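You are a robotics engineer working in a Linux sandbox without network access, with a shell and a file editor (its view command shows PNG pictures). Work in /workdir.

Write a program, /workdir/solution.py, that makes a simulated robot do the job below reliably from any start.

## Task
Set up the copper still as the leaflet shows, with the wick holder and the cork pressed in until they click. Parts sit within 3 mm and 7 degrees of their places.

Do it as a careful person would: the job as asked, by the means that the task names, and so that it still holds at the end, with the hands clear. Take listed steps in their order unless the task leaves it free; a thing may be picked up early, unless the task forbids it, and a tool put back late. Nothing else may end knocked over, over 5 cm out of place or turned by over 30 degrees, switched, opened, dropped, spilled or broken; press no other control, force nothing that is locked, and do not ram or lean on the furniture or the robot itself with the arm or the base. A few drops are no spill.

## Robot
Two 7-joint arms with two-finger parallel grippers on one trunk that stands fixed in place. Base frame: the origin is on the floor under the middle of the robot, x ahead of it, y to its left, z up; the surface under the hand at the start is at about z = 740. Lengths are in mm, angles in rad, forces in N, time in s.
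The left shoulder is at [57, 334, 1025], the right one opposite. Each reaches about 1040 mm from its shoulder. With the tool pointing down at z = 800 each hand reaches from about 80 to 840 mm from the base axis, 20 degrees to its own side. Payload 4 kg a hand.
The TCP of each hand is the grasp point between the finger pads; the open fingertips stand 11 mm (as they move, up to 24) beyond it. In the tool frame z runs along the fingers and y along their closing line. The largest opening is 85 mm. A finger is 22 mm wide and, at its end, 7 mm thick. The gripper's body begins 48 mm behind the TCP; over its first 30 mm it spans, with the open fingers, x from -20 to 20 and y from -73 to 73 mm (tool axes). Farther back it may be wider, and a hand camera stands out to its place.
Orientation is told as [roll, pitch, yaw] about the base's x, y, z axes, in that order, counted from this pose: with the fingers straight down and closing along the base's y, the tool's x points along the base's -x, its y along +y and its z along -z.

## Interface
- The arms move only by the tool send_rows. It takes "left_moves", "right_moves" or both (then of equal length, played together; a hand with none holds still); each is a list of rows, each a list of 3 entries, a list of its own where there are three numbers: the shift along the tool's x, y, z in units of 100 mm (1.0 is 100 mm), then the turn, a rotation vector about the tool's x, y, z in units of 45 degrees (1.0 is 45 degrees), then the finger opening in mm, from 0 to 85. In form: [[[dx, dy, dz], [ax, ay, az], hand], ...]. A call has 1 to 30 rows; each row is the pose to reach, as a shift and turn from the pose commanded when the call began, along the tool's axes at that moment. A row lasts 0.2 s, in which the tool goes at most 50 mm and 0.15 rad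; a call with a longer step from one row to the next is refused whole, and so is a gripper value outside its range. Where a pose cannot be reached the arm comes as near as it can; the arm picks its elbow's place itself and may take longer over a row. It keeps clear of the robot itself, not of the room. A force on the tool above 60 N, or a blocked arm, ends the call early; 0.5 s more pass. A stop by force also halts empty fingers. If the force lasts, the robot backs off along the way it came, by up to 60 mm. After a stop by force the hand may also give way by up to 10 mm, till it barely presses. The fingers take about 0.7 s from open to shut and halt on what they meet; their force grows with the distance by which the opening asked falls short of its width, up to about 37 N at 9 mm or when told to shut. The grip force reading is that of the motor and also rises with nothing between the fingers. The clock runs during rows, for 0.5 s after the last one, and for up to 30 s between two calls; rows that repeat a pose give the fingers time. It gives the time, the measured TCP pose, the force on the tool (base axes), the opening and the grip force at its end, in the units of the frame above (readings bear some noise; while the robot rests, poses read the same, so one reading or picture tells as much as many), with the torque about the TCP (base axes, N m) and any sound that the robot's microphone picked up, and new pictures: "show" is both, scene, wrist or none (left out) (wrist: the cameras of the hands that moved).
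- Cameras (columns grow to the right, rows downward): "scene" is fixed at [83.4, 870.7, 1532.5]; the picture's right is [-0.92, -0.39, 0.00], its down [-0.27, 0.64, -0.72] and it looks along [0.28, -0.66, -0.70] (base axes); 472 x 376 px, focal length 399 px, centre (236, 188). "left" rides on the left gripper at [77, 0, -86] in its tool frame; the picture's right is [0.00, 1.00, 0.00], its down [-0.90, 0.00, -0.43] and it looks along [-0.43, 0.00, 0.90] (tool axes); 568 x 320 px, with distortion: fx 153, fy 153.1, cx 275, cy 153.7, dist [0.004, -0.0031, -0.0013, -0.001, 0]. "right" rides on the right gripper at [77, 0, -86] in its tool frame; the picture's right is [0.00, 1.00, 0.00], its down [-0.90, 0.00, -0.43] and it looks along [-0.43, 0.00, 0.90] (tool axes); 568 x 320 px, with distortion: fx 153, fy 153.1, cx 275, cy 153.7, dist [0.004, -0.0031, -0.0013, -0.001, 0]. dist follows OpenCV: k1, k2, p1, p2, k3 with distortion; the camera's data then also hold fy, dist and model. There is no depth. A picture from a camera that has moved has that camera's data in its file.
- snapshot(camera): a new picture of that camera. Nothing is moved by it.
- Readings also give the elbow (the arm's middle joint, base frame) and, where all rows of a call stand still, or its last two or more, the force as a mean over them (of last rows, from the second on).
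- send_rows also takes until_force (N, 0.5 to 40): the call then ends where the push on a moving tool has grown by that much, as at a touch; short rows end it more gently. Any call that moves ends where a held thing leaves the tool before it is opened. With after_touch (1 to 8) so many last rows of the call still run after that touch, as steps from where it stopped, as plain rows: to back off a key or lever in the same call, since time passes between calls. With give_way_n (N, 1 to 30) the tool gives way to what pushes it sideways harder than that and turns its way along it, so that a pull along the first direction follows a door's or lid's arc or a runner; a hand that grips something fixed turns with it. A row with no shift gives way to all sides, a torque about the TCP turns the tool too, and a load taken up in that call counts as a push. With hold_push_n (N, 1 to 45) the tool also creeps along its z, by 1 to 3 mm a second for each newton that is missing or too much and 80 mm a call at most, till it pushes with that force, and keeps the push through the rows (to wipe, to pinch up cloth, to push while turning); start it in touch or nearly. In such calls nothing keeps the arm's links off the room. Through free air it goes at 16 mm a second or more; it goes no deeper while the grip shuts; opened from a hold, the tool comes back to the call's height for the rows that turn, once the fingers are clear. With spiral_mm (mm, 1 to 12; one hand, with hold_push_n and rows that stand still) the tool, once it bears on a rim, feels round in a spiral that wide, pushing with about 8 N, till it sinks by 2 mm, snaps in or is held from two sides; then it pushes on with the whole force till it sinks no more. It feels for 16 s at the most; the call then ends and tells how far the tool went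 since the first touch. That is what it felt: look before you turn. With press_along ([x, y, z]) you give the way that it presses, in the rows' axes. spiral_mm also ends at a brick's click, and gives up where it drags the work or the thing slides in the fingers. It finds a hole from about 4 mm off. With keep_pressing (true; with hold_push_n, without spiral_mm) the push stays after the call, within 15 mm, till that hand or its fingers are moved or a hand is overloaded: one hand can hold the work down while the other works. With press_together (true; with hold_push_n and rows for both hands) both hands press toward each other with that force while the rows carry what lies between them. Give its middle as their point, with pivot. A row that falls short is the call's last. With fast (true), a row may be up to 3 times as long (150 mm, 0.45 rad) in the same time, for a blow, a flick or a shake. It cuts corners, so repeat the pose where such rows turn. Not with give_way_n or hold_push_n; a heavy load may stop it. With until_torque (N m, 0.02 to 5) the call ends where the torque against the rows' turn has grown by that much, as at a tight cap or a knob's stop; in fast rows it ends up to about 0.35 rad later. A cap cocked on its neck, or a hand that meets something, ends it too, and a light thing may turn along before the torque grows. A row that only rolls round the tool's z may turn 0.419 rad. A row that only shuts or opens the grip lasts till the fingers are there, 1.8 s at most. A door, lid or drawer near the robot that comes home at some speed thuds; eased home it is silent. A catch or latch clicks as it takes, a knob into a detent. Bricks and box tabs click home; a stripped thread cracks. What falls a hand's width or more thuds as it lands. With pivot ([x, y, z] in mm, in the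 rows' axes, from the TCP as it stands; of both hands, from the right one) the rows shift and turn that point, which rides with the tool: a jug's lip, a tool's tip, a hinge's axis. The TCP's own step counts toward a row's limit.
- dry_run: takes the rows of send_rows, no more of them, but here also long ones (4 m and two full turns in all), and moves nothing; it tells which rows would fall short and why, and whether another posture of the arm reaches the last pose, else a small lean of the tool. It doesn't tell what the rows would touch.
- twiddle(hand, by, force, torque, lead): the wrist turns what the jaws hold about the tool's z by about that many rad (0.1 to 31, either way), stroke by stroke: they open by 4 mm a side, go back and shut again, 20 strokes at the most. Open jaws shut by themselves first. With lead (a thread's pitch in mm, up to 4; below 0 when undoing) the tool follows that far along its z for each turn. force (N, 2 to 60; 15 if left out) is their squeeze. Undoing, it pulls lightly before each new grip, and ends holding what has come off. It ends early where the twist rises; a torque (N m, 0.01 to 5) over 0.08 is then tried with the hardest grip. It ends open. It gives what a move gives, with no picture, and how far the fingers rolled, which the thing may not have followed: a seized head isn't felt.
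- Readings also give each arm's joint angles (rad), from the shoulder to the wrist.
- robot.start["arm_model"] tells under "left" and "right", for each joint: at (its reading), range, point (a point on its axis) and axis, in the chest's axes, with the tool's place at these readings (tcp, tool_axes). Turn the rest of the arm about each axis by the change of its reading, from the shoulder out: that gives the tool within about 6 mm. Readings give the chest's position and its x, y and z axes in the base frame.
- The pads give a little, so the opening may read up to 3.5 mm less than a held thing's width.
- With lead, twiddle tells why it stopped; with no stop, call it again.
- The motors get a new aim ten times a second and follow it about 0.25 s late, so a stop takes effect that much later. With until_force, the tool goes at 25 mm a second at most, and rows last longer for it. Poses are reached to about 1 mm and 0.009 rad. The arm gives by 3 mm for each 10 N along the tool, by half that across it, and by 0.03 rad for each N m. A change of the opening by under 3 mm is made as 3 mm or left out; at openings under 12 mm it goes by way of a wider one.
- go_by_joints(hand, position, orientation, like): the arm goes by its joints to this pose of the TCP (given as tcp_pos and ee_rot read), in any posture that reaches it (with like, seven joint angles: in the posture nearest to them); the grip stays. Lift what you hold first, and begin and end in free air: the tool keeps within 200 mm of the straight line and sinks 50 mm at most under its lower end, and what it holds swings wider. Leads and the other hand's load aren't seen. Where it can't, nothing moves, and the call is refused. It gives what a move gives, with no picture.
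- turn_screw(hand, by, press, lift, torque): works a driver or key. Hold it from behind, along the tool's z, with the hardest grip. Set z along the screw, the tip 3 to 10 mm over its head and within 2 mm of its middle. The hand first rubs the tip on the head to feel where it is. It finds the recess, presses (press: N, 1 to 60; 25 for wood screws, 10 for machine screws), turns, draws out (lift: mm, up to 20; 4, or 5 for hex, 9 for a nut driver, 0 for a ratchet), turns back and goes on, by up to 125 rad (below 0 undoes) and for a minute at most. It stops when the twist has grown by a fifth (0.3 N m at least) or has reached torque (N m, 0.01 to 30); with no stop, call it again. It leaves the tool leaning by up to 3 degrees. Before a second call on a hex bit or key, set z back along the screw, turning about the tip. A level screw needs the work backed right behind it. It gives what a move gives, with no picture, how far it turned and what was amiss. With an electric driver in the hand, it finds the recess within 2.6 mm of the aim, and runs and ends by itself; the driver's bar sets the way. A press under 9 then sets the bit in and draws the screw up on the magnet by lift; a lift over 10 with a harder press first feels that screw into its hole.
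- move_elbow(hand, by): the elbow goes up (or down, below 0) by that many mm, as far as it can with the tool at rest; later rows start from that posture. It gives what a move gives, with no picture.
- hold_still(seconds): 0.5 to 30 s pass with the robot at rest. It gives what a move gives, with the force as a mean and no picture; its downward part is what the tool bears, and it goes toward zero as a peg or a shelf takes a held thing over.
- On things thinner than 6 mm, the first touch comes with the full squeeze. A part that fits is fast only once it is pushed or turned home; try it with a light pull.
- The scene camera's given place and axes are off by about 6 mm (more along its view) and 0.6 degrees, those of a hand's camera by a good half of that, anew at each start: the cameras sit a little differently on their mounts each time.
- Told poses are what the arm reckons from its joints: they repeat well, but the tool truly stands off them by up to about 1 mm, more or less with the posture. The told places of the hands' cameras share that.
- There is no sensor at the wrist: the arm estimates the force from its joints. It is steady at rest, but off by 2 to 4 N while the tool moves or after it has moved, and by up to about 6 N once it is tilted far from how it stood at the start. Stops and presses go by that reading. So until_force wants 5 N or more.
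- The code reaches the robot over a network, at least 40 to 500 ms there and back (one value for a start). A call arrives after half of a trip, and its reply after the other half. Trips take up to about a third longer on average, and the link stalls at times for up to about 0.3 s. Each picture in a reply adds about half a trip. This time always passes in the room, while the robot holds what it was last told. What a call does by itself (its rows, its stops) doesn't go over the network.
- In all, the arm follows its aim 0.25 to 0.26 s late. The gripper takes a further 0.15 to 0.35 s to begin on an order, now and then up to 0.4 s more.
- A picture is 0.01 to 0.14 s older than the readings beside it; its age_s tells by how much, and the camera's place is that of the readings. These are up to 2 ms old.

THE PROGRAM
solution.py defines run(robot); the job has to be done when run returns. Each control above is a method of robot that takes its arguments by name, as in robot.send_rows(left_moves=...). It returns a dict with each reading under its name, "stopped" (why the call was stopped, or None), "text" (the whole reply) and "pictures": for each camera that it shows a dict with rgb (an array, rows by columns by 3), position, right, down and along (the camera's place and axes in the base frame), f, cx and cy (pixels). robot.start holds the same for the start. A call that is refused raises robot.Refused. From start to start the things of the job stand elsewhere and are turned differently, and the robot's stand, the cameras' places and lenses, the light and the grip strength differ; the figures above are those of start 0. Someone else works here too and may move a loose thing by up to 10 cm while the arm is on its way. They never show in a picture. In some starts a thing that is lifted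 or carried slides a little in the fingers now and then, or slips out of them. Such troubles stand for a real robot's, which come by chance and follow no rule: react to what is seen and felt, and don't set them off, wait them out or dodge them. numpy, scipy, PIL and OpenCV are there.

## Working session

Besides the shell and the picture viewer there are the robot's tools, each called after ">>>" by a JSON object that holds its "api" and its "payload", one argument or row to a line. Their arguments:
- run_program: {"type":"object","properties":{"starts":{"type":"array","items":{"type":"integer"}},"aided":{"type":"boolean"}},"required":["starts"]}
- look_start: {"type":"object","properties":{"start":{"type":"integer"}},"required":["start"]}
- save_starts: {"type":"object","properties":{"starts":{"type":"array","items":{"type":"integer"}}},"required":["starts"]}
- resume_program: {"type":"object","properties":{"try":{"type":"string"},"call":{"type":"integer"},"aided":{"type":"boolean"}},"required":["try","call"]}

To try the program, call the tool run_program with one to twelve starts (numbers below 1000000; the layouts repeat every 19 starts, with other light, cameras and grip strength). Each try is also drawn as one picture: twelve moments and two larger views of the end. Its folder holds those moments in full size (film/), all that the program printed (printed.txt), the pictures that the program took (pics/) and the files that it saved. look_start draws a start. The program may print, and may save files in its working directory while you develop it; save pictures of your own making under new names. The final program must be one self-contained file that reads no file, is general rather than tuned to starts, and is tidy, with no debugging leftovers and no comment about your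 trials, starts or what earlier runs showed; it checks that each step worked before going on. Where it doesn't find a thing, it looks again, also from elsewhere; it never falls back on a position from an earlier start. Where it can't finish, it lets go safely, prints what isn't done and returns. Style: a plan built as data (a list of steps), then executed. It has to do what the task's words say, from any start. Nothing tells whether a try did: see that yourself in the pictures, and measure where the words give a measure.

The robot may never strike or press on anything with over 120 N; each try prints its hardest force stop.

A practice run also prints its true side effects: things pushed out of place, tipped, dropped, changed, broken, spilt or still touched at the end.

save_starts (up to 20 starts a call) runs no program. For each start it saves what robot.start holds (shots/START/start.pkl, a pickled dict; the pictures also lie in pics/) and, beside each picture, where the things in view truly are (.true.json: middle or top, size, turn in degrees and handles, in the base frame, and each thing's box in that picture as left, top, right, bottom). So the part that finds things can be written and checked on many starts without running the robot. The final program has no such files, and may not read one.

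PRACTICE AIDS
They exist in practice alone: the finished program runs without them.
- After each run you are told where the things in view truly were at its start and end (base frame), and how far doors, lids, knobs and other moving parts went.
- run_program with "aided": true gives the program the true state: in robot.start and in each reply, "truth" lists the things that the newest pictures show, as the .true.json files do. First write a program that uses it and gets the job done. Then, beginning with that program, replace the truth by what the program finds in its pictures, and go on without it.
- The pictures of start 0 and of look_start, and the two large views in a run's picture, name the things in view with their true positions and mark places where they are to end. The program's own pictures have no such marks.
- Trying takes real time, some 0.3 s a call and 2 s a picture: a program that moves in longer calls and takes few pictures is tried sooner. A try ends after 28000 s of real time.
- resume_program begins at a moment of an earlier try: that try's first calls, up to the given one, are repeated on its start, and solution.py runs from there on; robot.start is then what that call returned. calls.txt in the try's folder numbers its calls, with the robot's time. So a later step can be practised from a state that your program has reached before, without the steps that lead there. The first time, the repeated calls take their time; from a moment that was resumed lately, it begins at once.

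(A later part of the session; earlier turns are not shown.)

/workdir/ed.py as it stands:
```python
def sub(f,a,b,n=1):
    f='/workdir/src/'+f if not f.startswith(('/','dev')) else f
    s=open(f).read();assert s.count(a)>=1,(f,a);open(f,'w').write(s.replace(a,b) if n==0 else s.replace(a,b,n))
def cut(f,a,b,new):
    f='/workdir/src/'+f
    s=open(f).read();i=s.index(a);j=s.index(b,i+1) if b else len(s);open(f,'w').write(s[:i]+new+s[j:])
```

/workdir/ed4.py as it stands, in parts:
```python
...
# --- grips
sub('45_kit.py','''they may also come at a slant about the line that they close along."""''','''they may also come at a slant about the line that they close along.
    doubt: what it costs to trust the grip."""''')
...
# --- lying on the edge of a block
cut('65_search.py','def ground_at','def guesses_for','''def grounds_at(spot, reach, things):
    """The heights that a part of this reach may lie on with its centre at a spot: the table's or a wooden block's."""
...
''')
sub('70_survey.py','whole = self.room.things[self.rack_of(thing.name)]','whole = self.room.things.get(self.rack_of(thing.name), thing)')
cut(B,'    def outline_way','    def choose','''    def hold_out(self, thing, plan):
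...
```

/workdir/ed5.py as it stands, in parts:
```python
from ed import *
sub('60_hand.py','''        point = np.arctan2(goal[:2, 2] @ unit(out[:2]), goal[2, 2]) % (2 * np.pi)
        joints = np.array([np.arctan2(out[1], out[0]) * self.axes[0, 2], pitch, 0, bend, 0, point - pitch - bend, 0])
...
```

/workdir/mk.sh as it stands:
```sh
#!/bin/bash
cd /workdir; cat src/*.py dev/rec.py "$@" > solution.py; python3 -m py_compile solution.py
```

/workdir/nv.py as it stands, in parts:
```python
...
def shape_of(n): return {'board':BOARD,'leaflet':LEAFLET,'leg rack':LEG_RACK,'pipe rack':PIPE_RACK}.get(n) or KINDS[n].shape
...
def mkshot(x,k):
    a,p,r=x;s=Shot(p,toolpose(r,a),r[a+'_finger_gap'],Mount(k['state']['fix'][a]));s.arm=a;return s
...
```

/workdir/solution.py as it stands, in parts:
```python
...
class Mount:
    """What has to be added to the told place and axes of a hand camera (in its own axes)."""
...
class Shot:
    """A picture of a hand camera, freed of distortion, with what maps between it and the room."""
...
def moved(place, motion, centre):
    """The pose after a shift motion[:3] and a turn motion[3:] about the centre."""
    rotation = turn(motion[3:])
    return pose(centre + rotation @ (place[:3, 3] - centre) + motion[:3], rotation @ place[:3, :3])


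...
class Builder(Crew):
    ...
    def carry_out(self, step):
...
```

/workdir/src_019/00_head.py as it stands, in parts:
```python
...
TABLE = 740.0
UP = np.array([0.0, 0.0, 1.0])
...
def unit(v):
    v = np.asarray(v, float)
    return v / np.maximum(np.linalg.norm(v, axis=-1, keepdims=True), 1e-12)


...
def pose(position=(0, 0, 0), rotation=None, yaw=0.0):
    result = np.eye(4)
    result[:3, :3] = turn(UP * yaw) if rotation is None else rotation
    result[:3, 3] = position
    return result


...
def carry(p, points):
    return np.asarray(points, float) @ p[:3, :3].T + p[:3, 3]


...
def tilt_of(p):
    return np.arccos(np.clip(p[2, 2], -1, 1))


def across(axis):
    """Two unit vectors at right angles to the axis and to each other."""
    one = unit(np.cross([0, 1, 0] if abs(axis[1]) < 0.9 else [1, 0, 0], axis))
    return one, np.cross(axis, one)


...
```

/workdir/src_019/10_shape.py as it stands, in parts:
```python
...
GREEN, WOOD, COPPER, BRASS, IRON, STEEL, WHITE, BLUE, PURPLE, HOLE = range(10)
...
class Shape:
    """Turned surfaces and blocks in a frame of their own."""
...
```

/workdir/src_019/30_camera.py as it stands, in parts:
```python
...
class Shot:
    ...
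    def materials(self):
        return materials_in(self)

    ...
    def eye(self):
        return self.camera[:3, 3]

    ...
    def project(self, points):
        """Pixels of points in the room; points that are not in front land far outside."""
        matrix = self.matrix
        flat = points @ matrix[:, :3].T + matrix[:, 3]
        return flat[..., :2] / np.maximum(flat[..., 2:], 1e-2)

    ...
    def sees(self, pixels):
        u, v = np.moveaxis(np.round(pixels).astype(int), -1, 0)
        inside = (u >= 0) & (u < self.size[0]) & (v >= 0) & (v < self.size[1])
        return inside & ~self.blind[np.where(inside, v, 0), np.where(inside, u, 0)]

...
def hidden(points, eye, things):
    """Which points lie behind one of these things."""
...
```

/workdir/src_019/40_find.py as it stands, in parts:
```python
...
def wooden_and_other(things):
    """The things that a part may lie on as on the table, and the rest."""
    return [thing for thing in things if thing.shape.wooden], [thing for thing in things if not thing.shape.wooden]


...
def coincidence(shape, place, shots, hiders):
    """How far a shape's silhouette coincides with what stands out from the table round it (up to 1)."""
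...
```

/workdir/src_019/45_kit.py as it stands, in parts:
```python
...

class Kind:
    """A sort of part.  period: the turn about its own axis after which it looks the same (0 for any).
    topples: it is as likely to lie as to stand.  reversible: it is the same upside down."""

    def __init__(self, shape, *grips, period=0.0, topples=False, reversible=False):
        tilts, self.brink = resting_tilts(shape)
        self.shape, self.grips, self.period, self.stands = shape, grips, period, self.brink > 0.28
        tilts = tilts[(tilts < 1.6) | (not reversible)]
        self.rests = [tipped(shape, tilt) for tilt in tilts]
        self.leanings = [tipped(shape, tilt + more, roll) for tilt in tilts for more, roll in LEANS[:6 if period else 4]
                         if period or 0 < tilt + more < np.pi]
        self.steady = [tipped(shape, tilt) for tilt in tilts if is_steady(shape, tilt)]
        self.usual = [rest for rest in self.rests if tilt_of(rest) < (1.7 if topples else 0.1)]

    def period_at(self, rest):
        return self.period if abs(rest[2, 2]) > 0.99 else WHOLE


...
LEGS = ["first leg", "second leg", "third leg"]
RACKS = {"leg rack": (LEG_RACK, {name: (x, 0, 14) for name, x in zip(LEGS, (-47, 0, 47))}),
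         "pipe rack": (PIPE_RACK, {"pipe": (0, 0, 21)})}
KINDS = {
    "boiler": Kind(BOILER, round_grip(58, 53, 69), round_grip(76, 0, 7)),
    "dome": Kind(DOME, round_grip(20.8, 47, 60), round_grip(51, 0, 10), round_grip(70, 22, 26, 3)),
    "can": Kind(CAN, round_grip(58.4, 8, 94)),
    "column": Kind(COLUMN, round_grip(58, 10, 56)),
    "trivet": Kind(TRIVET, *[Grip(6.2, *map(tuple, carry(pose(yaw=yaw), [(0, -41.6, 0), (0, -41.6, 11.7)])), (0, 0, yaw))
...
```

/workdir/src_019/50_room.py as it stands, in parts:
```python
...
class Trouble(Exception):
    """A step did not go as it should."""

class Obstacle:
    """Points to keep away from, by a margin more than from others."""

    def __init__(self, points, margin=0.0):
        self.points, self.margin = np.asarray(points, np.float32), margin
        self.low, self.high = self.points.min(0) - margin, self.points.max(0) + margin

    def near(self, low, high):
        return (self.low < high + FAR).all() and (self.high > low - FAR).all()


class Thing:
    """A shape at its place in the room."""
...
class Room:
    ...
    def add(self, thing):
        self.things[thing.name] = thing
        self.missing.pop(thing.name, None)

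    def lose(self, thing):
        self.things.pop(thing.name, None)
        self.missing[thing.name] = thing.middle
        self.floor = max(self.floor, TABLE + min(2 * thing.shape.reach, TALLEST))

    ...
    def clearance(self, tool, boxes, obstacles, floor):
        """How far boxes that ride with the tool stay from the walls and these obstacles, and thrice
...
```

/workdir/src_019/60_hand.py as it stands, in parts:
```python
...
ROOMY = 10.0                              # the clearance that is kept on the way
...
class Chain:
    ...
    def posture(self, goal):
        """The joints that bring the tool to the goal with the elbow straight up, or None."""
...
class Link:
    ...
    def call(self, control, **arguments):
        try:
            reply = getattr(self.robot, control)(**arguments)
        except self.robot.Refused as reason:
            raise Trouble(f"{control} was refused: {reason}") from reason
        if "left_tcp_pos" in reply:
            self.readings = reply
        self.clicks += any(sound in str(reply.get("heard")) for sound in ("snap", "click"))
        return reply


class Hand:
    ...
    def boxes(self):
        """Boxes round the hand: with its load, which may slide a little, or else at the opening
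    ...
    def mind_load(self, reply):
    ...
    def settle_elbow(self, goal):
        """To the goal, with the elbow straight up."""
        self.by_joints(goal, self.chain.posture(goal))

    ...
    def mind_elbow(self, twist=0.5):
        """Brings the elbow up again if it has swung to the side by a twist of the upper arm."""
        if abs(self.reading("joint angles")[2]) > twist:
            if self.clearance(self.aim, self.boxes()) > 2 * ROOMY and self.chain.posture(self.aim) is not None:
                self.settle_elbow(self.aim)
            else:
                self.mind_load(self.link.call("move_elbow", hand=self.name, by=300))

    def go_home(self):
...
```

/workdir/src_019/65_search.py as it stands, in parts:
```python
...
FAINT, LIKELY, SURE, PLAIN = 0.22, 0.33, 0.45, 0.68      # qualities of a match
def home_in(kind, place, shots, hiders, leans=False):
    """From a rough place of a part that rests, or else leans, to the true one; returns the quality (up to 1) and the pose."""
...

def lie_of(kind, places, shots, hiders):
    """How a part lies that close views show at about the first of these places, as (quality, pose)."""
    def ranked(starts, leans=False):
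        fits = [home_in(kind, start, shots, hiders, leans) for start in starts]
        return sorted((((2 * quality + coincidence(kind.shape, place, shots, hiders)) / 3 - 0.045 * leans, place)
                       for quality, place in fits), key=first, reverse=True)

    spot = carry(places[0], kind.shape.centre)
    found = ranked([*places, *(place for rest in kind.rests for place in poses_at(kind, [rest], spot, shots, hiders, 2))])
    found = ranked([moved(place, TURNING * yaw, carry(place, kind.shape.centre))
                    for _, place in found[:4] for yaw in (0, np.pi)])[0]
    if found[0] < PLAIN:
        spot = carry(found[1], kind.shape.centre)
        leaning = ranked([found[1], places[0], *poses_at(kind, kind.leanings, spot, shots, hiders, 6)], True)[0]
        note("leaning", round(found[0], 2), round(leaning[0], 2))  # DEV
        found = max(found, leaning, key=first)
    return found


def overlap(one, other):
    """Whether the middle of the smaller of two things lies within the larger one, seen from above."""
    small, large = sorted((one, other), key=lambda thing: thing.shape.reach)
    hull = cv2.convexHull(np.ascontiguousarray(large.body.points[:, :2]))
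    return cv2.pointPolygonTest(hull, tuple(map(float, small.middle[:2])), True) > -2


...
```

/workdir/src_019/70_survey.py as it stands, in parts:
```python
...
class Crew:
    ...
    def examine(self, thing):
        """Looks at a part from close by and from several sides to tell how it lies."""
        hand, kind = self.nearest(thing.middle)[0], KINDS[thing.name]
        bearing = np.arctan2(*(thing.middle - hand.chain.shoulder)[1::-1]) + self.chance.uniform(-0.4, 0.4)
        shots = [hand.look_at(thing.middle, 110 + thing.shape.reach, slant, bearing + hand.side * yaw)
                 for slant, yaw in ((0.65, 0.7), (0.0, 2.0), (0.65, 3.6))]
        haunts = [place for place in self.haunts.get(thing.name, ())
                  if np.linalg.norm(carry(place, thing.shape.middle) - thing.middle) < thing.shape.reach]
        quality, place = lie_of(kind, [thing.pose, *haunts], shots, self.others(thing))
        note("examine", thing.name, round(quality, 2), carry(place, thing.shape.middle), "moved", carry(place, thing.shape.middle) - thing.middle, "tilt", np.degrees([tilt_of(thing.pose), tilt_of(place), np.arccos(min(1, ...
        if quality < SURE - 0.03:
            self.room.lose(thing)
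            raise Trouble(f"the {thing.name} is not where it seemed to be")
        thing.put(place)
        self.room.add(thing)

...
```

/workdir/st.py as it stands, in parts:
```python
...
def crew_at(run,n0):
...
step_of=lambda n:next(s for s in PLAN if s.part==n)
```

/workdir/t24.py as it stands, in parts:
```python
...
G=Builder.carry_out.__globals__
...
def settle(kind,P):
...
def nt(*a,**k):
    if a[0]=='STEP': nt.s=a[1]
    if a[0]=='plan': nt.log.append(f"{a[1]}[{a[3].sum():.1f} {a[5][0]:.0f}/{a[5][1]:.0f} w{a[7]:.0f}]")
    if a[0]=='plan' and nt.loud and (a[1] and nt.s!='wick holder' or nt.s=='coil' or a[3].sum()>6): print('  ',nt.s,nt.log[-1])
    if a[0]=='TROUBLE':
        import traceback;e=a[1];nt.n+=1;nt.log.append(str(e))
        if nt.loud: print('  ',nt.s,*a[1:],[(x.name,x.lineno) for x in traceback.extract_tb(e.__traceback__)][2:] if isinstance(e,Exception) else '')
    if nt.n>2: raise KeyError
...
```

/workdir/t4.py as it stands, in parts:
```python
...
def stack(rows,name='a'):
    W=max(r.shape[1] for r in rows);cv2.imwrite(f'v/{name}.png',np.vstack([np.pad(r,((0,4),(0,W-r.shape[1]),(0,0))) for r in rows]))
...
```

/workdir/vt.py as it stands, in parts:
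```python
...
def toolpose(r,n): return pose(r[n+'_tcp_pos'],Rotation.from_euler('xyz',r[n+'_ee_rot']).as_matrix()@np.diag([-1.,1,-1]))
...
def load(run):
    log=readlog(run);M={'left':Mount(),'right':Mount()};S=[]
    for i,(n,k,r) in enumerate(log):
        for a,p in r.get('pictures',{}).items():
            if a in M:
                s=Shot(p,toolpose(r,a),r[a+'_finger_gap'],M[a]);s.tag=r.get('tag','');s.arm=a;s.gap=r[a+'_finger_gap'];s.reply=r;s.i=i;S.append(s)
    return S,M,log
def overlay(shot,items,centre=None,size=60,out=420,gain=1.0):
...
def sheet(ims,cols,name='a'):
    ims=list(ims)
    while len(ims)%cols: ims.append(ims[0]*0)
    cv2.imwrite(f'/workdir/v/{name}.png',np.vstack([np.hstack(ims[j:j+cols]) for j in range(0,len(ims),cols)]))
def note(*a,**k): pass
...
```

```bash
cd /workdir && export OMP_NUM_THREADS=1 OPENBLAS_NUM_THREADS=1; cat > dev/free.py <<'EOF'
from nv import *


class Silhouettes:
    """What stands out in a shape's colours round a spot in some pictures, on coarse grids on which many poses can be tried."""

    def __init__(self, shape, spot, shots, hiders):
        self.shape, self.views = shape, []
        self.points = np.float32(np.c_[shape.points, np.ones(len(shape.points))])
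        self.points = np.random.default_rng(0).permutation(self.points)[:500].T
        wooden, other = wooden_and_other(hiders)
        other += [Thing("", Shape(*thing.shape.lathes), thing.pose) for thing in wooden]
        cell, own = max(np.sqrt(len(shape.points) / 110), 1.2), np.setdiff1d(shape.materials, (-1, HOLE))
        self.side = int((2.4 * shape.reach + 24) / cell)
        for shot in shots:      # seen straight on, as by a camera that is aimed at the spot
            way = unit(spot - shot.eye)
            axes = np.array([*across(way), way])
            lens = np.array([[1, 0, 0], [0, 1, 0], [0, 0, 0]]) * np.linalg.norm(spot - shot.eye) / cell + np.outer((self.side / 2, self.side / 2, 1), UP)
            ticks = (np.arange(2 * self.side) + 0.5) / 2
            rays = unit(np.stack(np.meshgrid(ticks, ticks, [1.0]), -1).reshape(-1, 3) @ np.linalg.inv(lens @ axes).T)
            pixels = shot.project(shot.eye + rays)
            clear = shot.sees(pixels) & ~hidden(shot.eye + 2000 * rays, shot.eye, other)
            u, v = np.round(pixels).astype(int).T * clear
            shown = shot.materials[v, u] / 255
            on_wood = hidden(shot.eye + 2000 * rays, shot.eye, wooden)
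            ground = shown[:, GREEN] + on_wood * shown[:, WOOD]
            shown[:, WOOD] *= ~on_wood
            stands_out = 0.5 * shown[:, own].sum(1).clip(0, 1) + 0.5 * (1 - ground)
            stands_out = ((stands_out - 0.2) / 0.55).clip(0, 1)
            maps = np.c_[clear * stands_out, clear].reshape(self.side, 2, self.side, 2, 2).mean((1, 3))
            maps[[0, -1]] = maps[:, [0, -1]] = 0
            self.views.append((np.float32(lens @ axes @ np.c_[np.eye(3), -shot.eye]), np.float32(maps.reshape(-1, 2))))

    def overlap(self, places):
        """For each pose, how far the shape's silhouettes coincide with what stands out (up to 1)."""
        both, either = 0.0, 1.0
        for matrix, maps in self.views:
            flat = (matrix @ np.float32(places)) @ self.points
            u, v = np.moveaxis((flat[:, :2] / flat[:, 2:]).astype(np.int32).clip(0, self.side - 1), 1, 0)
            covered = np.zeros((len(places), len(maps)), np.float32)
            np.put_along_axis(covered, v * self.side + u, 1, 1)
            shared, solid = (covered @ maps).T
            both, either = both + shared, either + solid + maps[:, 0].sum() - shared
        return both / either

    def search(self, spot, starts, count):
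        """The few poses that coincide best, climbed to from some starts and from many chance ones."""
        chance, shape = np.random.default_rng(0), self.shape
        places = np.array([*starts, *(pose(spot - r @ shape.centre, r) for r in Rotation.random(240, random_state=0).as_matrix())])
        for size in np.geomspace(1, 0.06, 24):
            tried = np.repeat(places, 8, 0)
            sizes = size * (np.arange(len(tried)) % 8 > 0)[:, None] * chance.uniform(0.2, 1, (len(tried), 1))
            centres = tried[:, :3] @ np.r_[shape.centre, 1] + sizes * chance.normal(0, 4 + shape.reach / 8, (len(tried), 3))
            tried[:, :3, :3] = Rotation.from_rotvec(sizes * chance.normal(0, 0.45, (len(tried), 3))).as_matrix() @ tried[:, :3, :3]
            tried[:, :3, 3] = centres - tried[:, :3, :3] @ shape.centre
            tried[:, 2, 3] += (TABLE - (tried[:, 2] @ self.points).min(1)).clip(0)
            scores = self.overlap(tried).reshape(-1, 8)
            best = np.argsort(-scores.max(1))[:max(int(0.88 * len(scores)), 12)]
            places = tried[8 * best + scores[best].argmax(1)]
        return places[:count]
EOF
cat > t90.py <<'EOF'
from dev.free import *
C=pickle.load(open('cases.pkl','rb'))
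def load_case(c):
    k={'state':c['state']};shots=[mkshot(x,k) for x in c['pics']]
    hid=[Thing(n,shape_of(n),p) for n,p in c['state']['things'].items() if n!=c['name'] and n not in('left','right')]
    return KINDS[c['name']],shots,hid
if __name__=='__main__':
  ims=[]
  for spec in sys.argv[1:]:
    r,n=spec.split(':');c=next(c for c in C if c['run'].endswith(r) and c['n']==int(n));kind,shots,hid=load_case(c);sh=kind.shape
    t=time.time();spot=carry(c['after'],sh.centre);S=Silhouettes(sh,spot,shots,hid);t1=time.time()-t
    P=S.search(spot,[c['after'],c['before']],12);t2=time.time()-t
    F=[home_in(kind,p,shots,hid,True) for p in P[:6]];q=[(2*a+coincidence(sh,p,shots,hid))/3 for a,p in F];b=F[int(np.argmax(q))][1]
    print(spec,c['name'],'old',c['q'],S.overlap([c['after']]).round(2),'new',S.overlap(P[:6]).round(2),np.round(q,2),S.overlap([b]).round(2),np.degrees([tilt_of(c['after']),tilt_of(b)]).round(),'%.1f %.1f %.1f'%(t1,t2,time.time()-t))
    for s in shots:
        sz=np.clip(3.2*sh.reach*153/np.linalg.norm(s.eye-carry(b,sh.middle)),60,330)
        ims.append(overlay(s,[(sh,b)],carry(b,sh.middle),sz,300))
  sheet(ims[:24],6)
EOF
python3 t90.py 312:705 313:648 314:639 315:625 311:857 309:395 309:402 308:773
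```

```text
312:705 pipe old 0.32 [0.26] new [0.33 0.32 0.32 0.32 0.31 0.3 ] [0.51 0.51 0.51 0.51 0.5  0.44] [0.33] [90. 45.] 0.3 0.9 2.3
313:648 pipe old 0.37 [0.26] new [0.28 0.28 0.28 0.28 0.28 0.27] [0.41 0.42 0.39 0.38 0.43 0.41] [0.27] [ 90. 101.] 0.3 0.8 2.5
314:639 pipe old 0.53 [0.46] new [0.47 0.47 0.46 0.46 0.46 0.46] [0.57 0.58 0.57 0.56 0.56 0.56] [0.47] [101. 102.] 0.3 0.9 2.3
315:625 pipe old 0.47 [0.23] new [0.24 0.24 0.23 0.23 0.23 0.23] [0.43 0.46 0.41 0.44 0.45 0.46] [0.23] [90. 91.] 0.4 0.8 2.4
311:857 pipe old 0.51 [0.32] new [0.33 0.33 0.33 0.32 0.32 0.3 ] [0.51 0.52 0.53 0.52 0.52 0.48] [0.32] [18. 23.] 0.3 0.7 2.1
309:395 funnel old 0.5 [0.6] new [0.76 0.75 0.75 0.75 0.75 0.75] [0.7  0.71 0.71 0.71 0.71 0.7 ] [0.72] [ 32. 103.] 0.2 0.5 1.7
309:402 funnel old 0.56 [0.58] new [0.73 0.73 0.72 0.72 0.72 0.72] [0.7 0.7 0.7 0.7 0.7 0.7] [0.7] [ 32. 102.] 0.2 0.6 1.8
308:773 pipe old 0.55 [0.3] new [0.33 0.32 0.29 0.29 0.29 0.29] [0.56 0.57 0.5  0.43 0.51 0.52] [0.31] [90. 96.] 0.3 0.8 2.1
```

View /workdir/v/a.png

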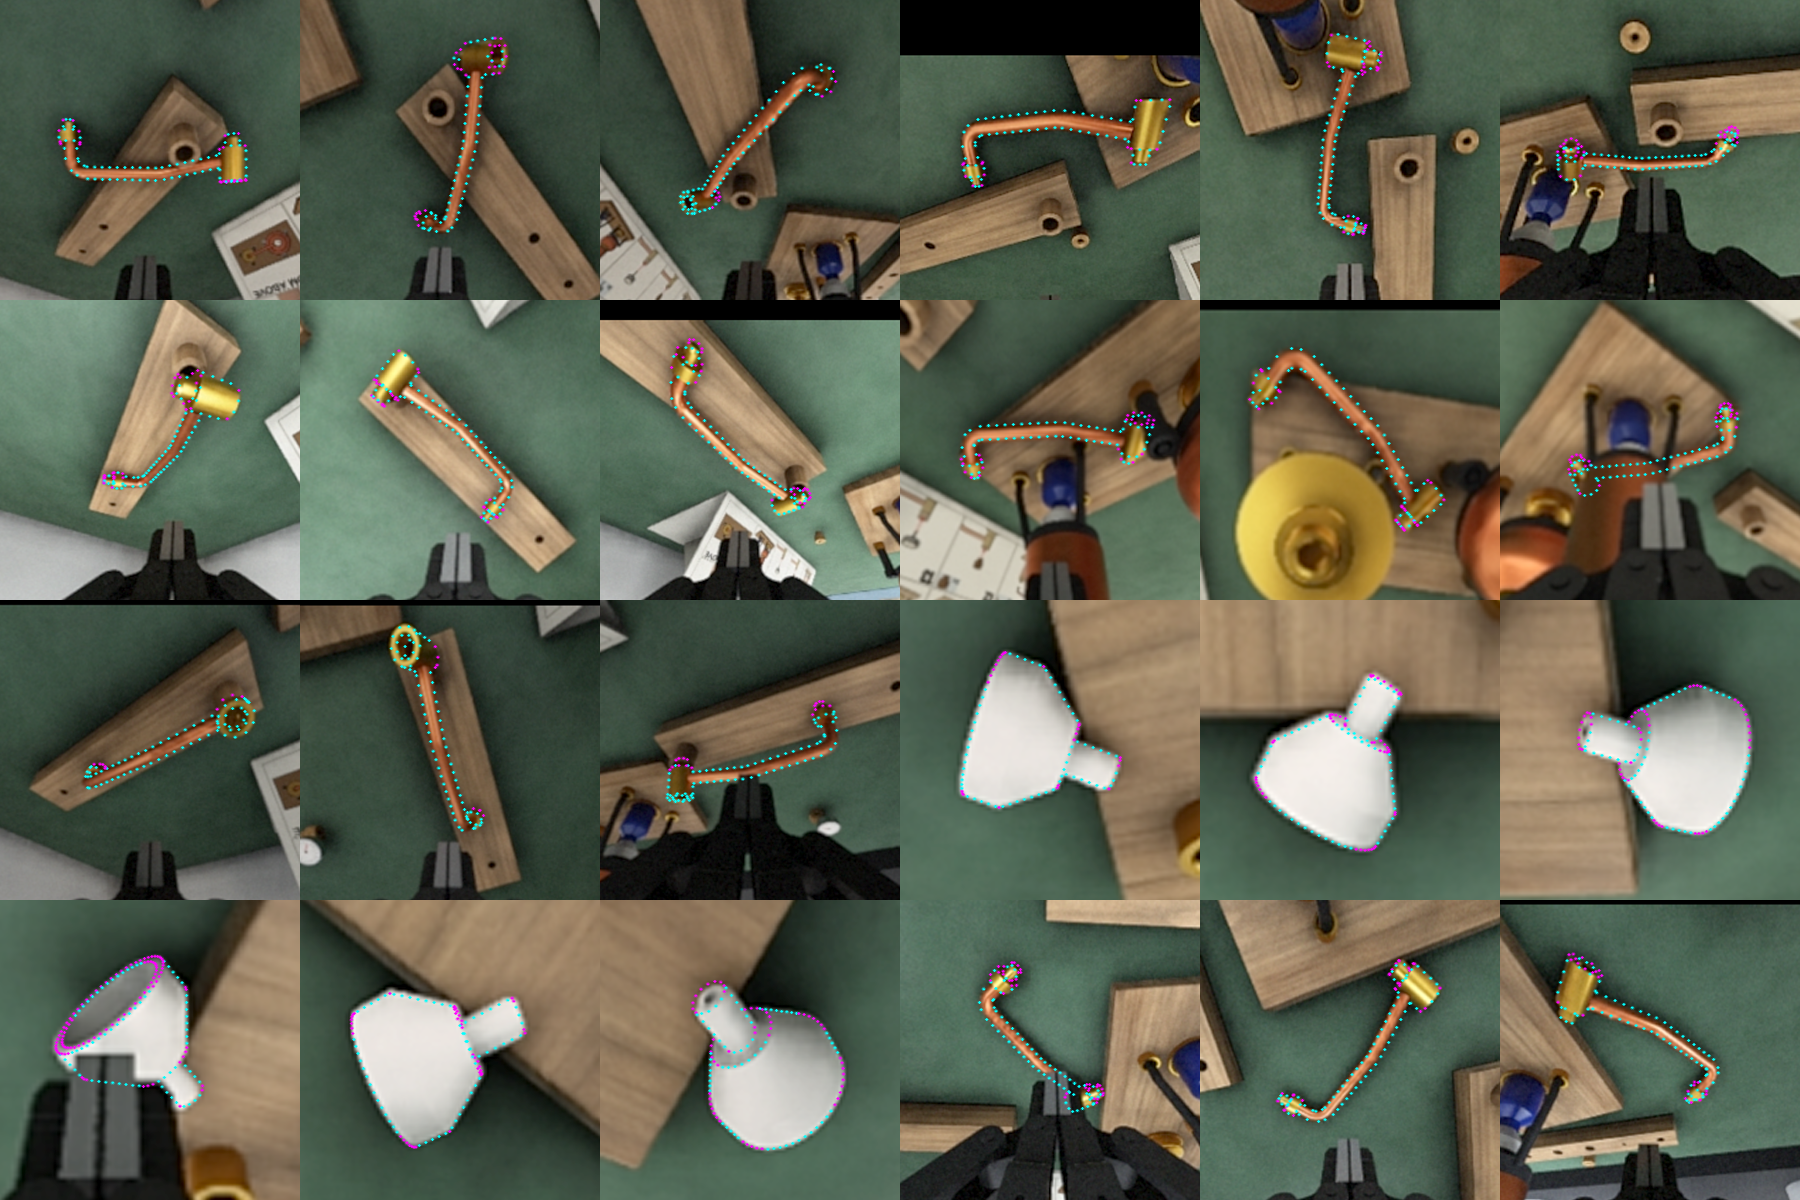

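```bash
cd /workdir && export OMP_NUM_THREADS=1 OPENBLAS_NUM_THREADS=1; cat > t91.py <<'EOF'
from t90 import *
seen=[];i=0
for c in C:
    sh=KINDS[c['name']].shape;spot=carry(c['after'],sh.centre)
    if any(r==c['run'] and n==c['name'] and np.linalg.norm(s-spot)<8 for r,n,s in seen): continue
    seen.append((c['run'],c['name'],spot));i+=1
    if i%2!=int(sys.argv[1]): continue
    kind,shots,hid=load_case(c);S=Silhouettes(sh,spot,shots,hid);P=S.search(spot,[c['after'],c['before']],12)
    F=[home_in(kind,p,shots,hid,True) for p in P[:4]];co=[coincidence(sh,p,shots,hid) for a,p in F];q=[(2*a[0]+b)/3 for a,b in zip(F,co)];j=int(np.argmax(q));b=F[j][1]
    d=np.degrees(np.arccos(np.clip(b[:3,2]@c['after'][:3,2],-1,1)))
    print(c['run'][-3:].lstrip('t')+':%d'%c['n'],c['name'][:6],'%.2f %.2f'%(c['q'],q[j]),'h%.2f c%.2f s%.2f'%(F[j][0],co[j],S.overlap([b])[0]),'t%.0f %.0f d%.0f'%(*np.degrees([tilt_of(c['after']),tilt_of(b)]),d),'%.0fmm'%np.linalg.norm(carry(b,sh.centre)-spot),'<<' if q[j]-.045>c['q'] else '',flush=True)
EOF
(python3 t91.py 0 > o1.txt 2>&1 & python3 t91.py 1 > o2.txt 2>&1; wait); cat o1.txt o2.txt | sort -k2,2 -k3,3 | awk '$3<0.6 || /<</ || substr($10,2)+0>12'
```

```text
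207:492 can 0.55 0.54 h0.47 c0.67 s0.52 t90 91 d1 2mm 
207:553 can 0.56 0.43 h0.31 c0.68 s0.57 t90 61 d32 7mm 
301:447 can 0.56 0.55 h0.50 c0.66 s0.55 t90 89 d1 1mm 
207:607 can 0.59 0.36 h0.24 c0.60 s0.52 t90 147 d122 28mm 
207:442 can 0.64 0.37 h0.23 c0.67 s0.54 t90 104 d166 30mm 
310:538 coil 0.14 0.16 h0.14 c0.19 s0.21 t108 87 d127 41mm 
301:584 coil 0.50 0.66 h0.57 c0.83 s0.59 t101 91 d11 7mm <<
310:508 coil 0.54 0.59 h0.55 c0.69 s0.39 t90 90 d0 0mm <<
300:531 coil 0.57 0.59 h0.52 c0.73 s0.35 t90 93 d3 2mm 
308:471 coil 0.57 0.60 h0.51 c0.79 s0.44 t90 93 d3 1mm 
311:513 coil 0.57 0.52 h0.43 c0.69 s0.30 t90 92 d3 5mm 
205:531 coil 0.58 0.60 h0.54 c0.74 s0.36 t90 92 d3 2mm 
206:411 coil 0.58 0.58 h0.51 c0.73 s0.50 t90 90 d1 1mm 
207:683 coil 0.58 0.59 h0.49 c0.80 s0.54 t90 92 d3 1mm 
301:557 coil 0.58 0.57 h0.49 c0.74 s0.49 t90 90 d0 1mm 
308:442 coil 0.59 0.63 h0.55 c0.78 s0.49 t90 91 d1 2mm 
311:550 coil 0.60 0.49 h0.36 c0.77 s0.37 t90 87 d174 15mm 
200:901 cork 0.42 0.36 h0.32 c0.43 s0.19 t0 115 d115 11mm 
303:941 cork 0.55 0.56 h0.45 c0.78 s0.39 t90 94 d4 0mm 
300:318 first  0.57 0.62 h0.50 c0.87 s0.46 t12 168 d179 0mm <<
305:280 flask 0.02 0.34 h0.28 c0.46 s0.23 t180 94 d86 54mm <<
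305:181 flask 0.03 0.12 h0.00 c0.35 s0.29 t0 79 d79 33mm <<
305:337 flask 0.08 0.08 h0.00 c0.23 s0.13 t180 83 d97 10mm 
305:330 flask 0.29 0.32 h0.37 c0.21 s0.11 t90 126 d36 6mm 
306:336 funnel 0.27 0.29 h0.15 c0.58 s0.37 t62 25 d44 39mm 
309:578 funnel 0.28 0.17 h0.00 c0.50 s0.34 t62 28 d49 27mm 
309:699 funnel 0.28 0.30 h0.20 c0.49 s0.23 t62 19 d43 60mm 
309:584 funnel 0.29 0.19 h0.00 c0.57 s0.39 t62 55 d61 34mm 
306:346 funnel 0.30 0.18 h0.00 c0.53 s0.34 t62 29 d40 31mm 
306:448 funnel 0.30 0.16 h0.00 c0.48 s0.32 t62 35 d54 32mm 
309:456 funnel 0.37 0.35 h0.24 c0.56 s0.38 t62 29 d50 14mm 
309:447 funnel 0.38 0.38 h0.28 c0.56 s0.25 t180 153 d27 40mm 
309:636 funnel 0.40 0.41 h0.32 c0.60 s0.37 t62 149 d140 7mm 
309:395 funnel 0.50 0.71 h0.68 c0.76 s0.72 t32 103 d135 9mm <<
304:111 lamp 0.49 0.54 h0.44 c0.74 s0.58 t134 50 d176 7mm <<
303:766 lid 0.66 0.62 h0.51 c0.84 s0.78 t180 0 d180 2mm 
308:851 pipe 0.04 0.07 h0.00 c0.20 s0.14 t90 168 d101 16mm 
313:664 pipe 0.18 0.33 h0.32 c0.34 s0.09 t0 141 d141 28mm <<
313:717 pipe 0.26 0.07 h0.00 c0.21 s0.12 t0 152 d152 53mm 
312:705 pipe 0.32 0.51 h0.47 c0.59 s0.33 t90 45 d45 10mm <<
300:1024 pipe 0.37 0.41 h0.43 c0.35 s0.18 t92 93 d1 0mm 
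313:648 pipe 0.37 0.42 h0.41 c0.46 s0.27 t90 101 d11 9mm <<
300:941 pipe 0.42 0.47 h0.50 c0.41 s0.18 t90 96 d6 5mm <<
300:1001 pipe 0.43 0.46 h0.49 c0.40 s0.19 t90 95 d5 5mm 
311:850 pipe 0.45 0.50 h0.50 c0.50 s0.31 t18 23 d6 0mm <<
315:625 pipe 0.47 0.46 h0.43 c0.52 s0.23 t90 91 d1 1mm 
300:748 pipe 0.51 0.51 h0.48 c0.57 s0.34 t90 89 d1 2mm 
308:658 pipe 0.52 0.54 h0.49 c0.65 s0.37 t90 101 d11 2mm 
314:639 pipe 0.53 0.58 h0.54 c0.65 s0.47 t101 102 d1 0mm <<
300:782 pipe 0.56 0.56 h0.52 c0.65 s0.49 t90 90 d1 1mm 
300:808 pipe 0.56 0.57 h0.52 c0.68 s0.46 t90 90 d0 2mm 
308:858 pipe 0.57 0.58 h0.56 c0.63 s0.29 t90 95 d5 5mm 
304:974 pipe 0.58 0.57 h0.52 c0.66 s0.30 t90 85 d5 2mm 
315:302 second 0.45 0.47 h0.40 c0.61 s0.16 t0 174 d174 2mm 
308:763 thermo 0.03 0.10 h0.00 c0.29 s0.19 t0 110 d110 35mm <<
309:148 thermo 0.27 0.29 h0.18 c0.52 s0.18 t180 125 d55 30mm 
308:709 thermo 0.29 0.27 h0.18 c0.47 s0.18 t180 95 d85 30mm 
309:127 thermo 0.38 0.37 h0.29 c0.53 s0.25 t180 146 d34 14mm 
205:825 thermo 0.54 0.54 h0.54 c0.54 s0.29 t90 88 d2 1mm 
312:395 tripod 0.50 0.50 h0.47 c0.55 s0.32 t0 1 d1 0mm 
302:303 trivet 0.36 0.47 h0.41 c0.58 s0.43 t0 160 d160 14mm <<
205:338 trivet 0.59 0.63 h0.52 c0.85 s0.57 t0 1 d1 2mm 
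304:470 trivet 0.59 0.60 h0.49 c0.83 s0.63 t0 1 d1 1mm 
310:378 trivet 0.59 0.59 h0.46 c0.87 s0.60 t0 0 d0 0mm 
314:148 wick h 0.66 0.56 h0.43 c0.83 s0.30 t90 119 d30 2mm 
315:137 wick h 0.64 0.69 h0.63 c0.83 s0.26 t90 87 d3 2mm <<
```

```bash
cd /workdir && export OMP_NUM_THREADS=1 OPENBLAS_NUM_THREADS=1; python3 t90.py 304:111 302:303 301:584 305:280 300:318 207:442 309:636 300:1024
```

```text
304:111 lamp old 0.49 [0.57] new [0.6  0.6  0.6  0.59 0.59 0.59] [0.54 0.54 0.54 0.53 0.53 0.54] [0.58] [134.  50.] 0.2 0.6 2.1
302:303 trivet old 0.36 [0.36] new [0.44 0.44 0.44 0.44 0.44 0.44] [0.47 0.46 0.46 0.47 0.47 0.47] [0.42] [ 0. 20.] 0.3 0.8 2.5
301:584 coil old 0.5 [0.53] new [0.6  0.6  0.6  0.6  0.59 0.59] [0.66 0.65 0.66 0.66 0.65 0.65] [0.59] [101.  91.] 0.3 0.7 2.1
305:280 flask old 0.02 [0.03] new [0.21 0.2  0.19 0.19 0.19 0.19] [0.3  0.28 0.25 0.34 0.39 0.3 ] [0.23] [180. 104.] 0.2 0.6 1.8
300:318 first leg old 0.57 [0.45] new [0.48 0.48 0.48 0.47 0.47 0.47] [0.61 0.62 0.62 0.61 0.61 0.62] [0.46] [ 12. 168.] 0.3 0.7 2.3
207:442 can old 0.64 [0.52] new [0.6  0.6  0.59 0.59 0.59 0.59] [0.32 0.37 0.35 0.35 0.35 0.36] [0.54] [ 90. 104.] 0.2 0.5 1.9
309:636 funnel old 0.4 [0.38] new [0.45 0.45 0.44 0.44 0.44 0.44] [0.4  0.41 0.41 0.36 0.41 0.39] [0.38] [ 62. 150.] 0.2 0.5 1.8
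300:1024 pipe old 0.37 [0.18] new [0.18 0.18 0.18 0.17 0.17 0.17] [0.35 0.41 0.4  0.4  0.32 0.33] [0.18] [92. 93.] 0.3 0.8 2.3
```

View /workdir/v/a.png

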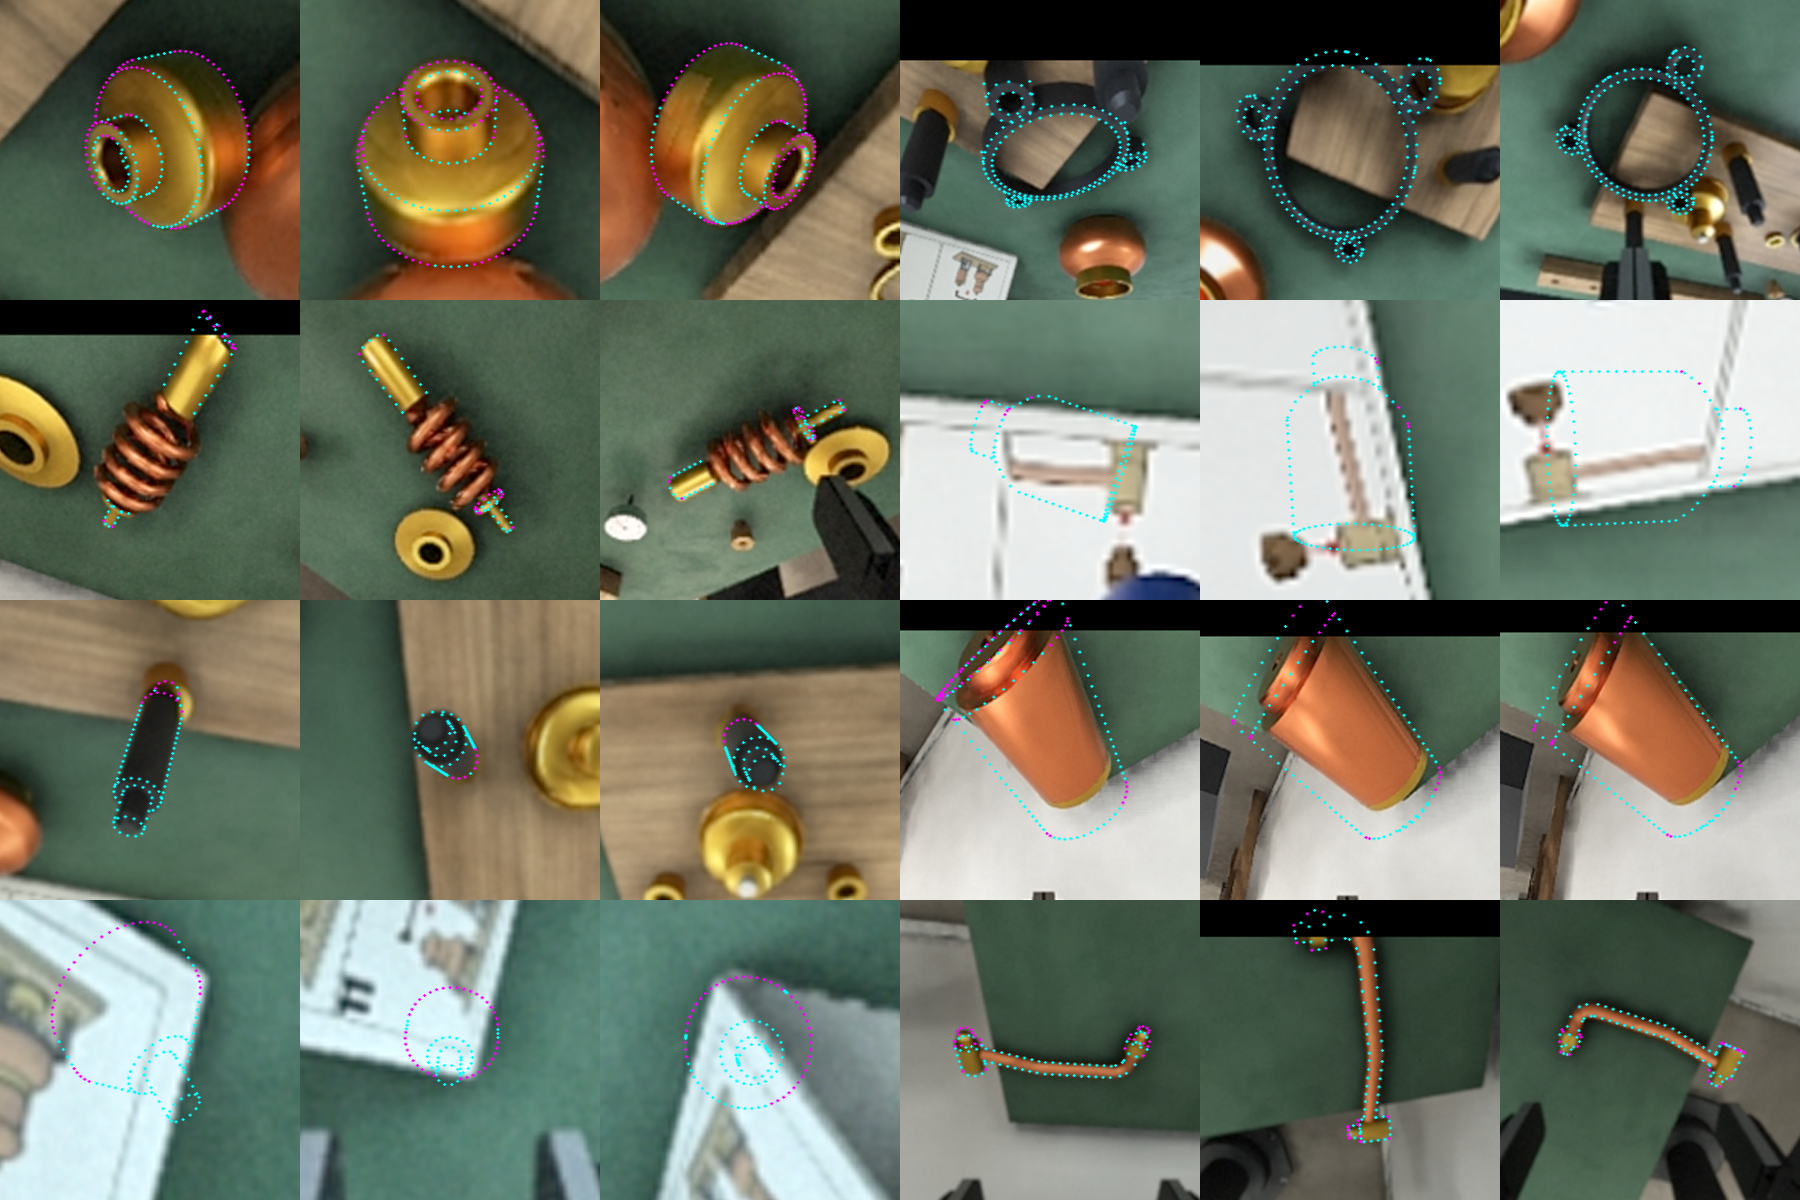

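```bash
cd /workdir && export OMP_NUM_THREADS=1 OPENBLAS_NUM_THREADS=1; cat > ed7.py <<'EOF'
from ed import *
sub('65_search.py','''def lie_of(''','''class Silhouettes:
    """What stands out in a shape's colours round a spot, on a coarse grid for each picture, to try many poses on."""

    def __init__(self, shape, spot, shots, hiders):
        self.shape, self.spot, self.views = shape, spot, []
        self.points = np.random.default_rng(0).permutation(np.c_[shape.points, np.ones(len(shape.points))])[:500].T
        wooden, other = wooden_and_other(hiders)
        other += [Thing(thing.name, Shape(*thing.shape.lathes), thing.pose) for thing in wooden]
        cell = max(np.sqrt(len(shape.points) / 110), 1.2)
        self.side = side = int((2.4 * shape.reach + 24) / cell)
        grid = np.stack(np.meshgrid(*[(np.arange(2 * side) + 0.5) / 2] * 2, [1.0]), -1).reshape(-1, 3)
        for shot in shots:
            way, scale = unit(spot - shot.eye), np.linalg.norm(spot - shot.eye) / cell
            lens = np.array([[scale, 0, side / 2], [0, scale, side / 2], [0, 0, 1]]) @ [*across(way), way]
            beyond = shot.eye + 2000 * unit(grid @ np.linalg.inv(lens).T)
            pixels, on_wood = shot.project(beyond), hidden(beyond, shot.eye, wooden)
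            clear = shot.sees(pixels) & ~hidden(beyond, shot.eye, other)
            shown = shot.materials[tuple(np.round(pixels).astype(int).T[::-1] * clear)] / 255
            shown[on_wood, GREEN], shown[on_wood, WOOD] = shown[on_wood][:, [GREEN, WOOD]].sum(1), 0
            own = shown[:, np.setdiff1d(shape.materials, (-1, HOLE))].sum(1).clip(0, 1)
            stands_out = (1.2 * own + 0.3 - 0.7 * shown[:, GREEN]).clip(0, 1)
            shares = np.c_[clear * stands_out, clear].reshape(side, 2, side, 2, 2).mean((1, 3))
            shares[[0, -1]] = shares[:, [0, -1]] = 0
            self.views.append((lens @ np.c_[np.eye(3), -shot.eye], np.float32(shares.reshape(-1, 2))))

    def scores(self, places):
        """For each pose, how far the shape's silhouettes coincide with what stands out."""
        both, either = 0.0, 1.0
        for matrix, shares in self.views:
            flat = np.float32(matrix @ places) @ np.float32(self.points)
            u, v = np.moveaxis((flat[:, :2] / flat[:, 2:]).astype(np.int32).clip(0, self.side - 1), 1, 0)
            covered = np.zeros((len(places), len(shares)), np.float32)
            np.put_along_axis(covered, v * self.side + u, 1, 1)
            shared, solid = (covered @ shares).T
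            both, either = both + shared, either + solid + shares[:, 0].sum() - shared
        return both / either

    def search(self, starts, count, litter=8):
        """The few poses that coincide best, bred by ever smaller changes from some starts and many chance ones."""
        chance, centre = np.random.default_rng(0), self.shape.centre
        places = np.array([*starts, *(pose(self.spot - r @ centre, r) for r in Rotation.random(240, 0).as_matrix())])
        for size in np.geomspace(1, 0.06, 24):
            tried = np.repeat(places, litter, 0)
            changes = size * chance.normal(size=(len(tried), 6)) * chance.uniform(0.2, 1, (len(tried), 1))
            changes[::litter] = 0
            centres = tried[:, :3] @ np.r_[centre, 1] + changes[:, :3] * (4 + self.shape.reach / 8)
            tried[:, :3, :3] = Rotation.from_rotvec(0.45 * changes[:, 3:]).as_matrix() @ tried[:, :3, :3]
            tried[:, :3, 3] = centres - tried[:, :3, :3] @ centre
            tried[:, 2, 3] += (TABLE - (tried[:, 2] @ self.points).min(1)).clip(0)
            scores = self.scores(tried).reshape(-1, litter)
            best = np.argsort(-scores.max(1))[:max(int(0.88 * len(scores)), 12)]
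            places = tried[litter * best + scores[best].argmax(1)]
        return places[:count]


def lie_of(''')
sub('65_search.py',' / 3 - 0.045 * leans, place)',' / 3, place)')
cut('65_search.py','''        spot = carry(found[1], kind.shape.centre)
        leaning''','''def overlap(''','''        silhouettes = Silhouettes(kind.shape, carry(found[1], kind.shape.centre), shots, hiders)
        leaning = ranked([found[1], places[0], *silhouettes.search([found[1], *places], 5)], True)[0]
        note("leaning", round(found[0], 2), round(leaning[0], 2))  # DEV
        if leaning[0] > found[0] + 0.045:
            found = leaning
    if kind.reversible and tilt_of(found[1]) > np.pi / 2:
        return found[0], found[1] @ moved(np.eye(4), (0, 0, 0, 0, np.pi, 0), kind.shape.middle * UP)
    return found


''')
sub('65_search.py','''True) > -2
''','''True) > -2 - 1.5 * large.margin
''')
cut('45_kit.py','LEANS = ','class Kind','')
cut('45_kit.py','        self.leanings','        self.steady','')
sub('45_kit.py','''        tilts = tilts[(tilts < 1.6)''','''        self.reversible, tilts = reversible, tilts[(tilts < 1.6)''')
sub('70_survey.py','''        if quality < SURE - 0.03:
            self.room.lose(thing)''','''        if quality < SURE - 0.04 or overlap(Thing(thing.name, thing.shape, place), self.room.things["leaflet"]):
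            self.room.lose(thing)''')
sub('60_hand.py','''            if self.clearance(self.aim, self.boxes()) > 2 * ROOMY and self.chain.posture(self.aim) is not None:
                self.settle_elbow(self.aim)
            else:
                self.mind_load(self.link.call("move_elbow", hand=self.name, by=300))
''','''            if self.clearance(self.aim, self.boxes()) > 2 * ROOMY and self.chain.posture(self.aim) is not None:
                with contextlib.suppress(Refusal):
                    return self.settle_elbow(self.aim)
            self.mind_load(self.link.call("move_elbow", hand=self.name, by=300))
''')
sub('60_hand.py','raise Trouble(f"{control} was refused','raise Refusal(f"{control} was refused')
sub('50_room.py','''class Obstacle:''','''class Refusal(Trouble):
    """The robot would not do as it was told."""


class Obstacle:''')
EOF
python3 ed7.py; grep -n "tipped(" src/*.py | head; ./mk.sh dev/e7.py; cat > t92.py <<'EOF'
# examine case -> new lie -> dry run of the step
from st import *
import t90
from vt import overlay,sheet
exec(open('src/65_search.py').read().replace('note(','(lambda *a,**k:0)(') ,H:=dict(G))
import importlib.util
sp=importlib.util.spec_from_file_location('s2','solution.py');S2=importlib.util.module_from_spec(sp);sys.modules['s2']=S2;sp.loader.exec_module(S2)
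nt.loud=False
for spec in sys.argv[1:]:
    r,n=spec.split(':');cs=next(c for c in t90.C if c['run'].endswith(r) and c['n']==int(n));k=cs['state']
    shots=[S2.Shot(p,t90.toolpose(x,a),x[a+'_finger_gap'],S2.Mount(k['fix'][a])) for a,p,x in cs['pics']]
    shp=lambda n:{'board':S2.BOARD,'leaflet':S2.LEAFLET,'leg rack':S2.LEG_RACK,'pipe rack':S2.PIPE_RACK}.get(n) or S2.KINDS[n].shape
    hid=[S2.Thing(n,shp(n),p) for n,p in k['things'].items() if n!=cs['name']]
    t=time.time();q,P=S2.lie_of(S2.KINDS[cs['name']],[cs['before']],shots,hid);t1=time.time()-t
    f,c=crew_at(cs['run'],int(n));c.room.add(Thing(cs['name'],KINDS[cs['name']].shape,P));c.unracked.add(cs['name'])
    if cs['name'] in c.fitted: c.fitted.remove(cs['name'])
    G['lie_of']=lambda kind,places,*a:(.7,places[0] if np.allclose(places[0],P) else settle(kind,places[0]))
    nt.log=[];nt.n=0;ok='ok';t=time.time()
    try: c.carry_out(step_of(cs['name']))
    except (Trouble,KeyError) as e: ok='FAILED'
    print(spec,cs['name'],'q%.2f t%.0f %.0fs'%(q,np.degrees(tilt_of(P)),t1),ok,'%.0fs'%(time.time()-t),*dict.fromkeys(nt.log),flush=True)
EOF
sed -i '/^exec(open/d' t92.py; (timeout 570 python3 t92.py 312:705 313:648 314:639 311:857 309:395 2>&1 | grep -v LEEWAY & timeout 570 python3 t92.py 304:111 302:303 300:318 207:442 315:625 308:865 2>&1 | grep -v LEEWAY; wait)
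```

```text
src/45_kit.py:5:def tipped(shape, tilt, roll=0.0):
src/45_kit.py:26:    heights = [carry(tipped(shape, tilt + more, roll), shape.centre)[2]
src/45_kit.py:63:        self.rests = [tipped(shape, tilt) for tilt in tilts]
src/45_kit.py:64:        self.steady = [tipped(shape, tilt) for tilt in tilts if is_steady(shape, tilt)]
src/75_grasp.py:214:            for stop in stops_at(room, thing, spot, tipped(thing.shape, tilt)):
312:705 pipe q0.51 t43 6s ok 7s [1.5 29/29 w10]
313:648 pipe q0.43 t101 6s ok 8s [1.6 0/0 w10]
314:639 pipe q0.57 t98 5s FAILED 126s there is no way to take the pipe
311:857 pipe q0.51 t18 4s FAILED 15s there is no way to take the pipe put back
309:395 funnel q0.71 t103 4s ok 4s [3.9 35/72 w34]
304:111 lamp q0.54 t49 5s ok 17s relay0[3.1 35/14 w44] [2.1 0/0 w20]
302:303 trivet q0.47 t20 3s ok 6s relay0[2.9 6/14 w6] [2.1 0/0 w6]
300:318 first leg q0.62 t12 3s ok 1s [0.8 2/14 w15]
207:442 can q0.64 t90 5s ok 15s relay90[1.8 13/13 w58] relay0[3.5 26/72 w58] the left arm finds no free way relay0[5.2 39/57 w58] [0.9 14/14 w58]
315:625 pipe q0.47 t90 6s ok 21s the pipe lies otherwise than it seemed put back [1.2 14/14 w10]
308:865 pipe q0.58 t96 6s FAILED 128s there is no way to take the pipe
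```

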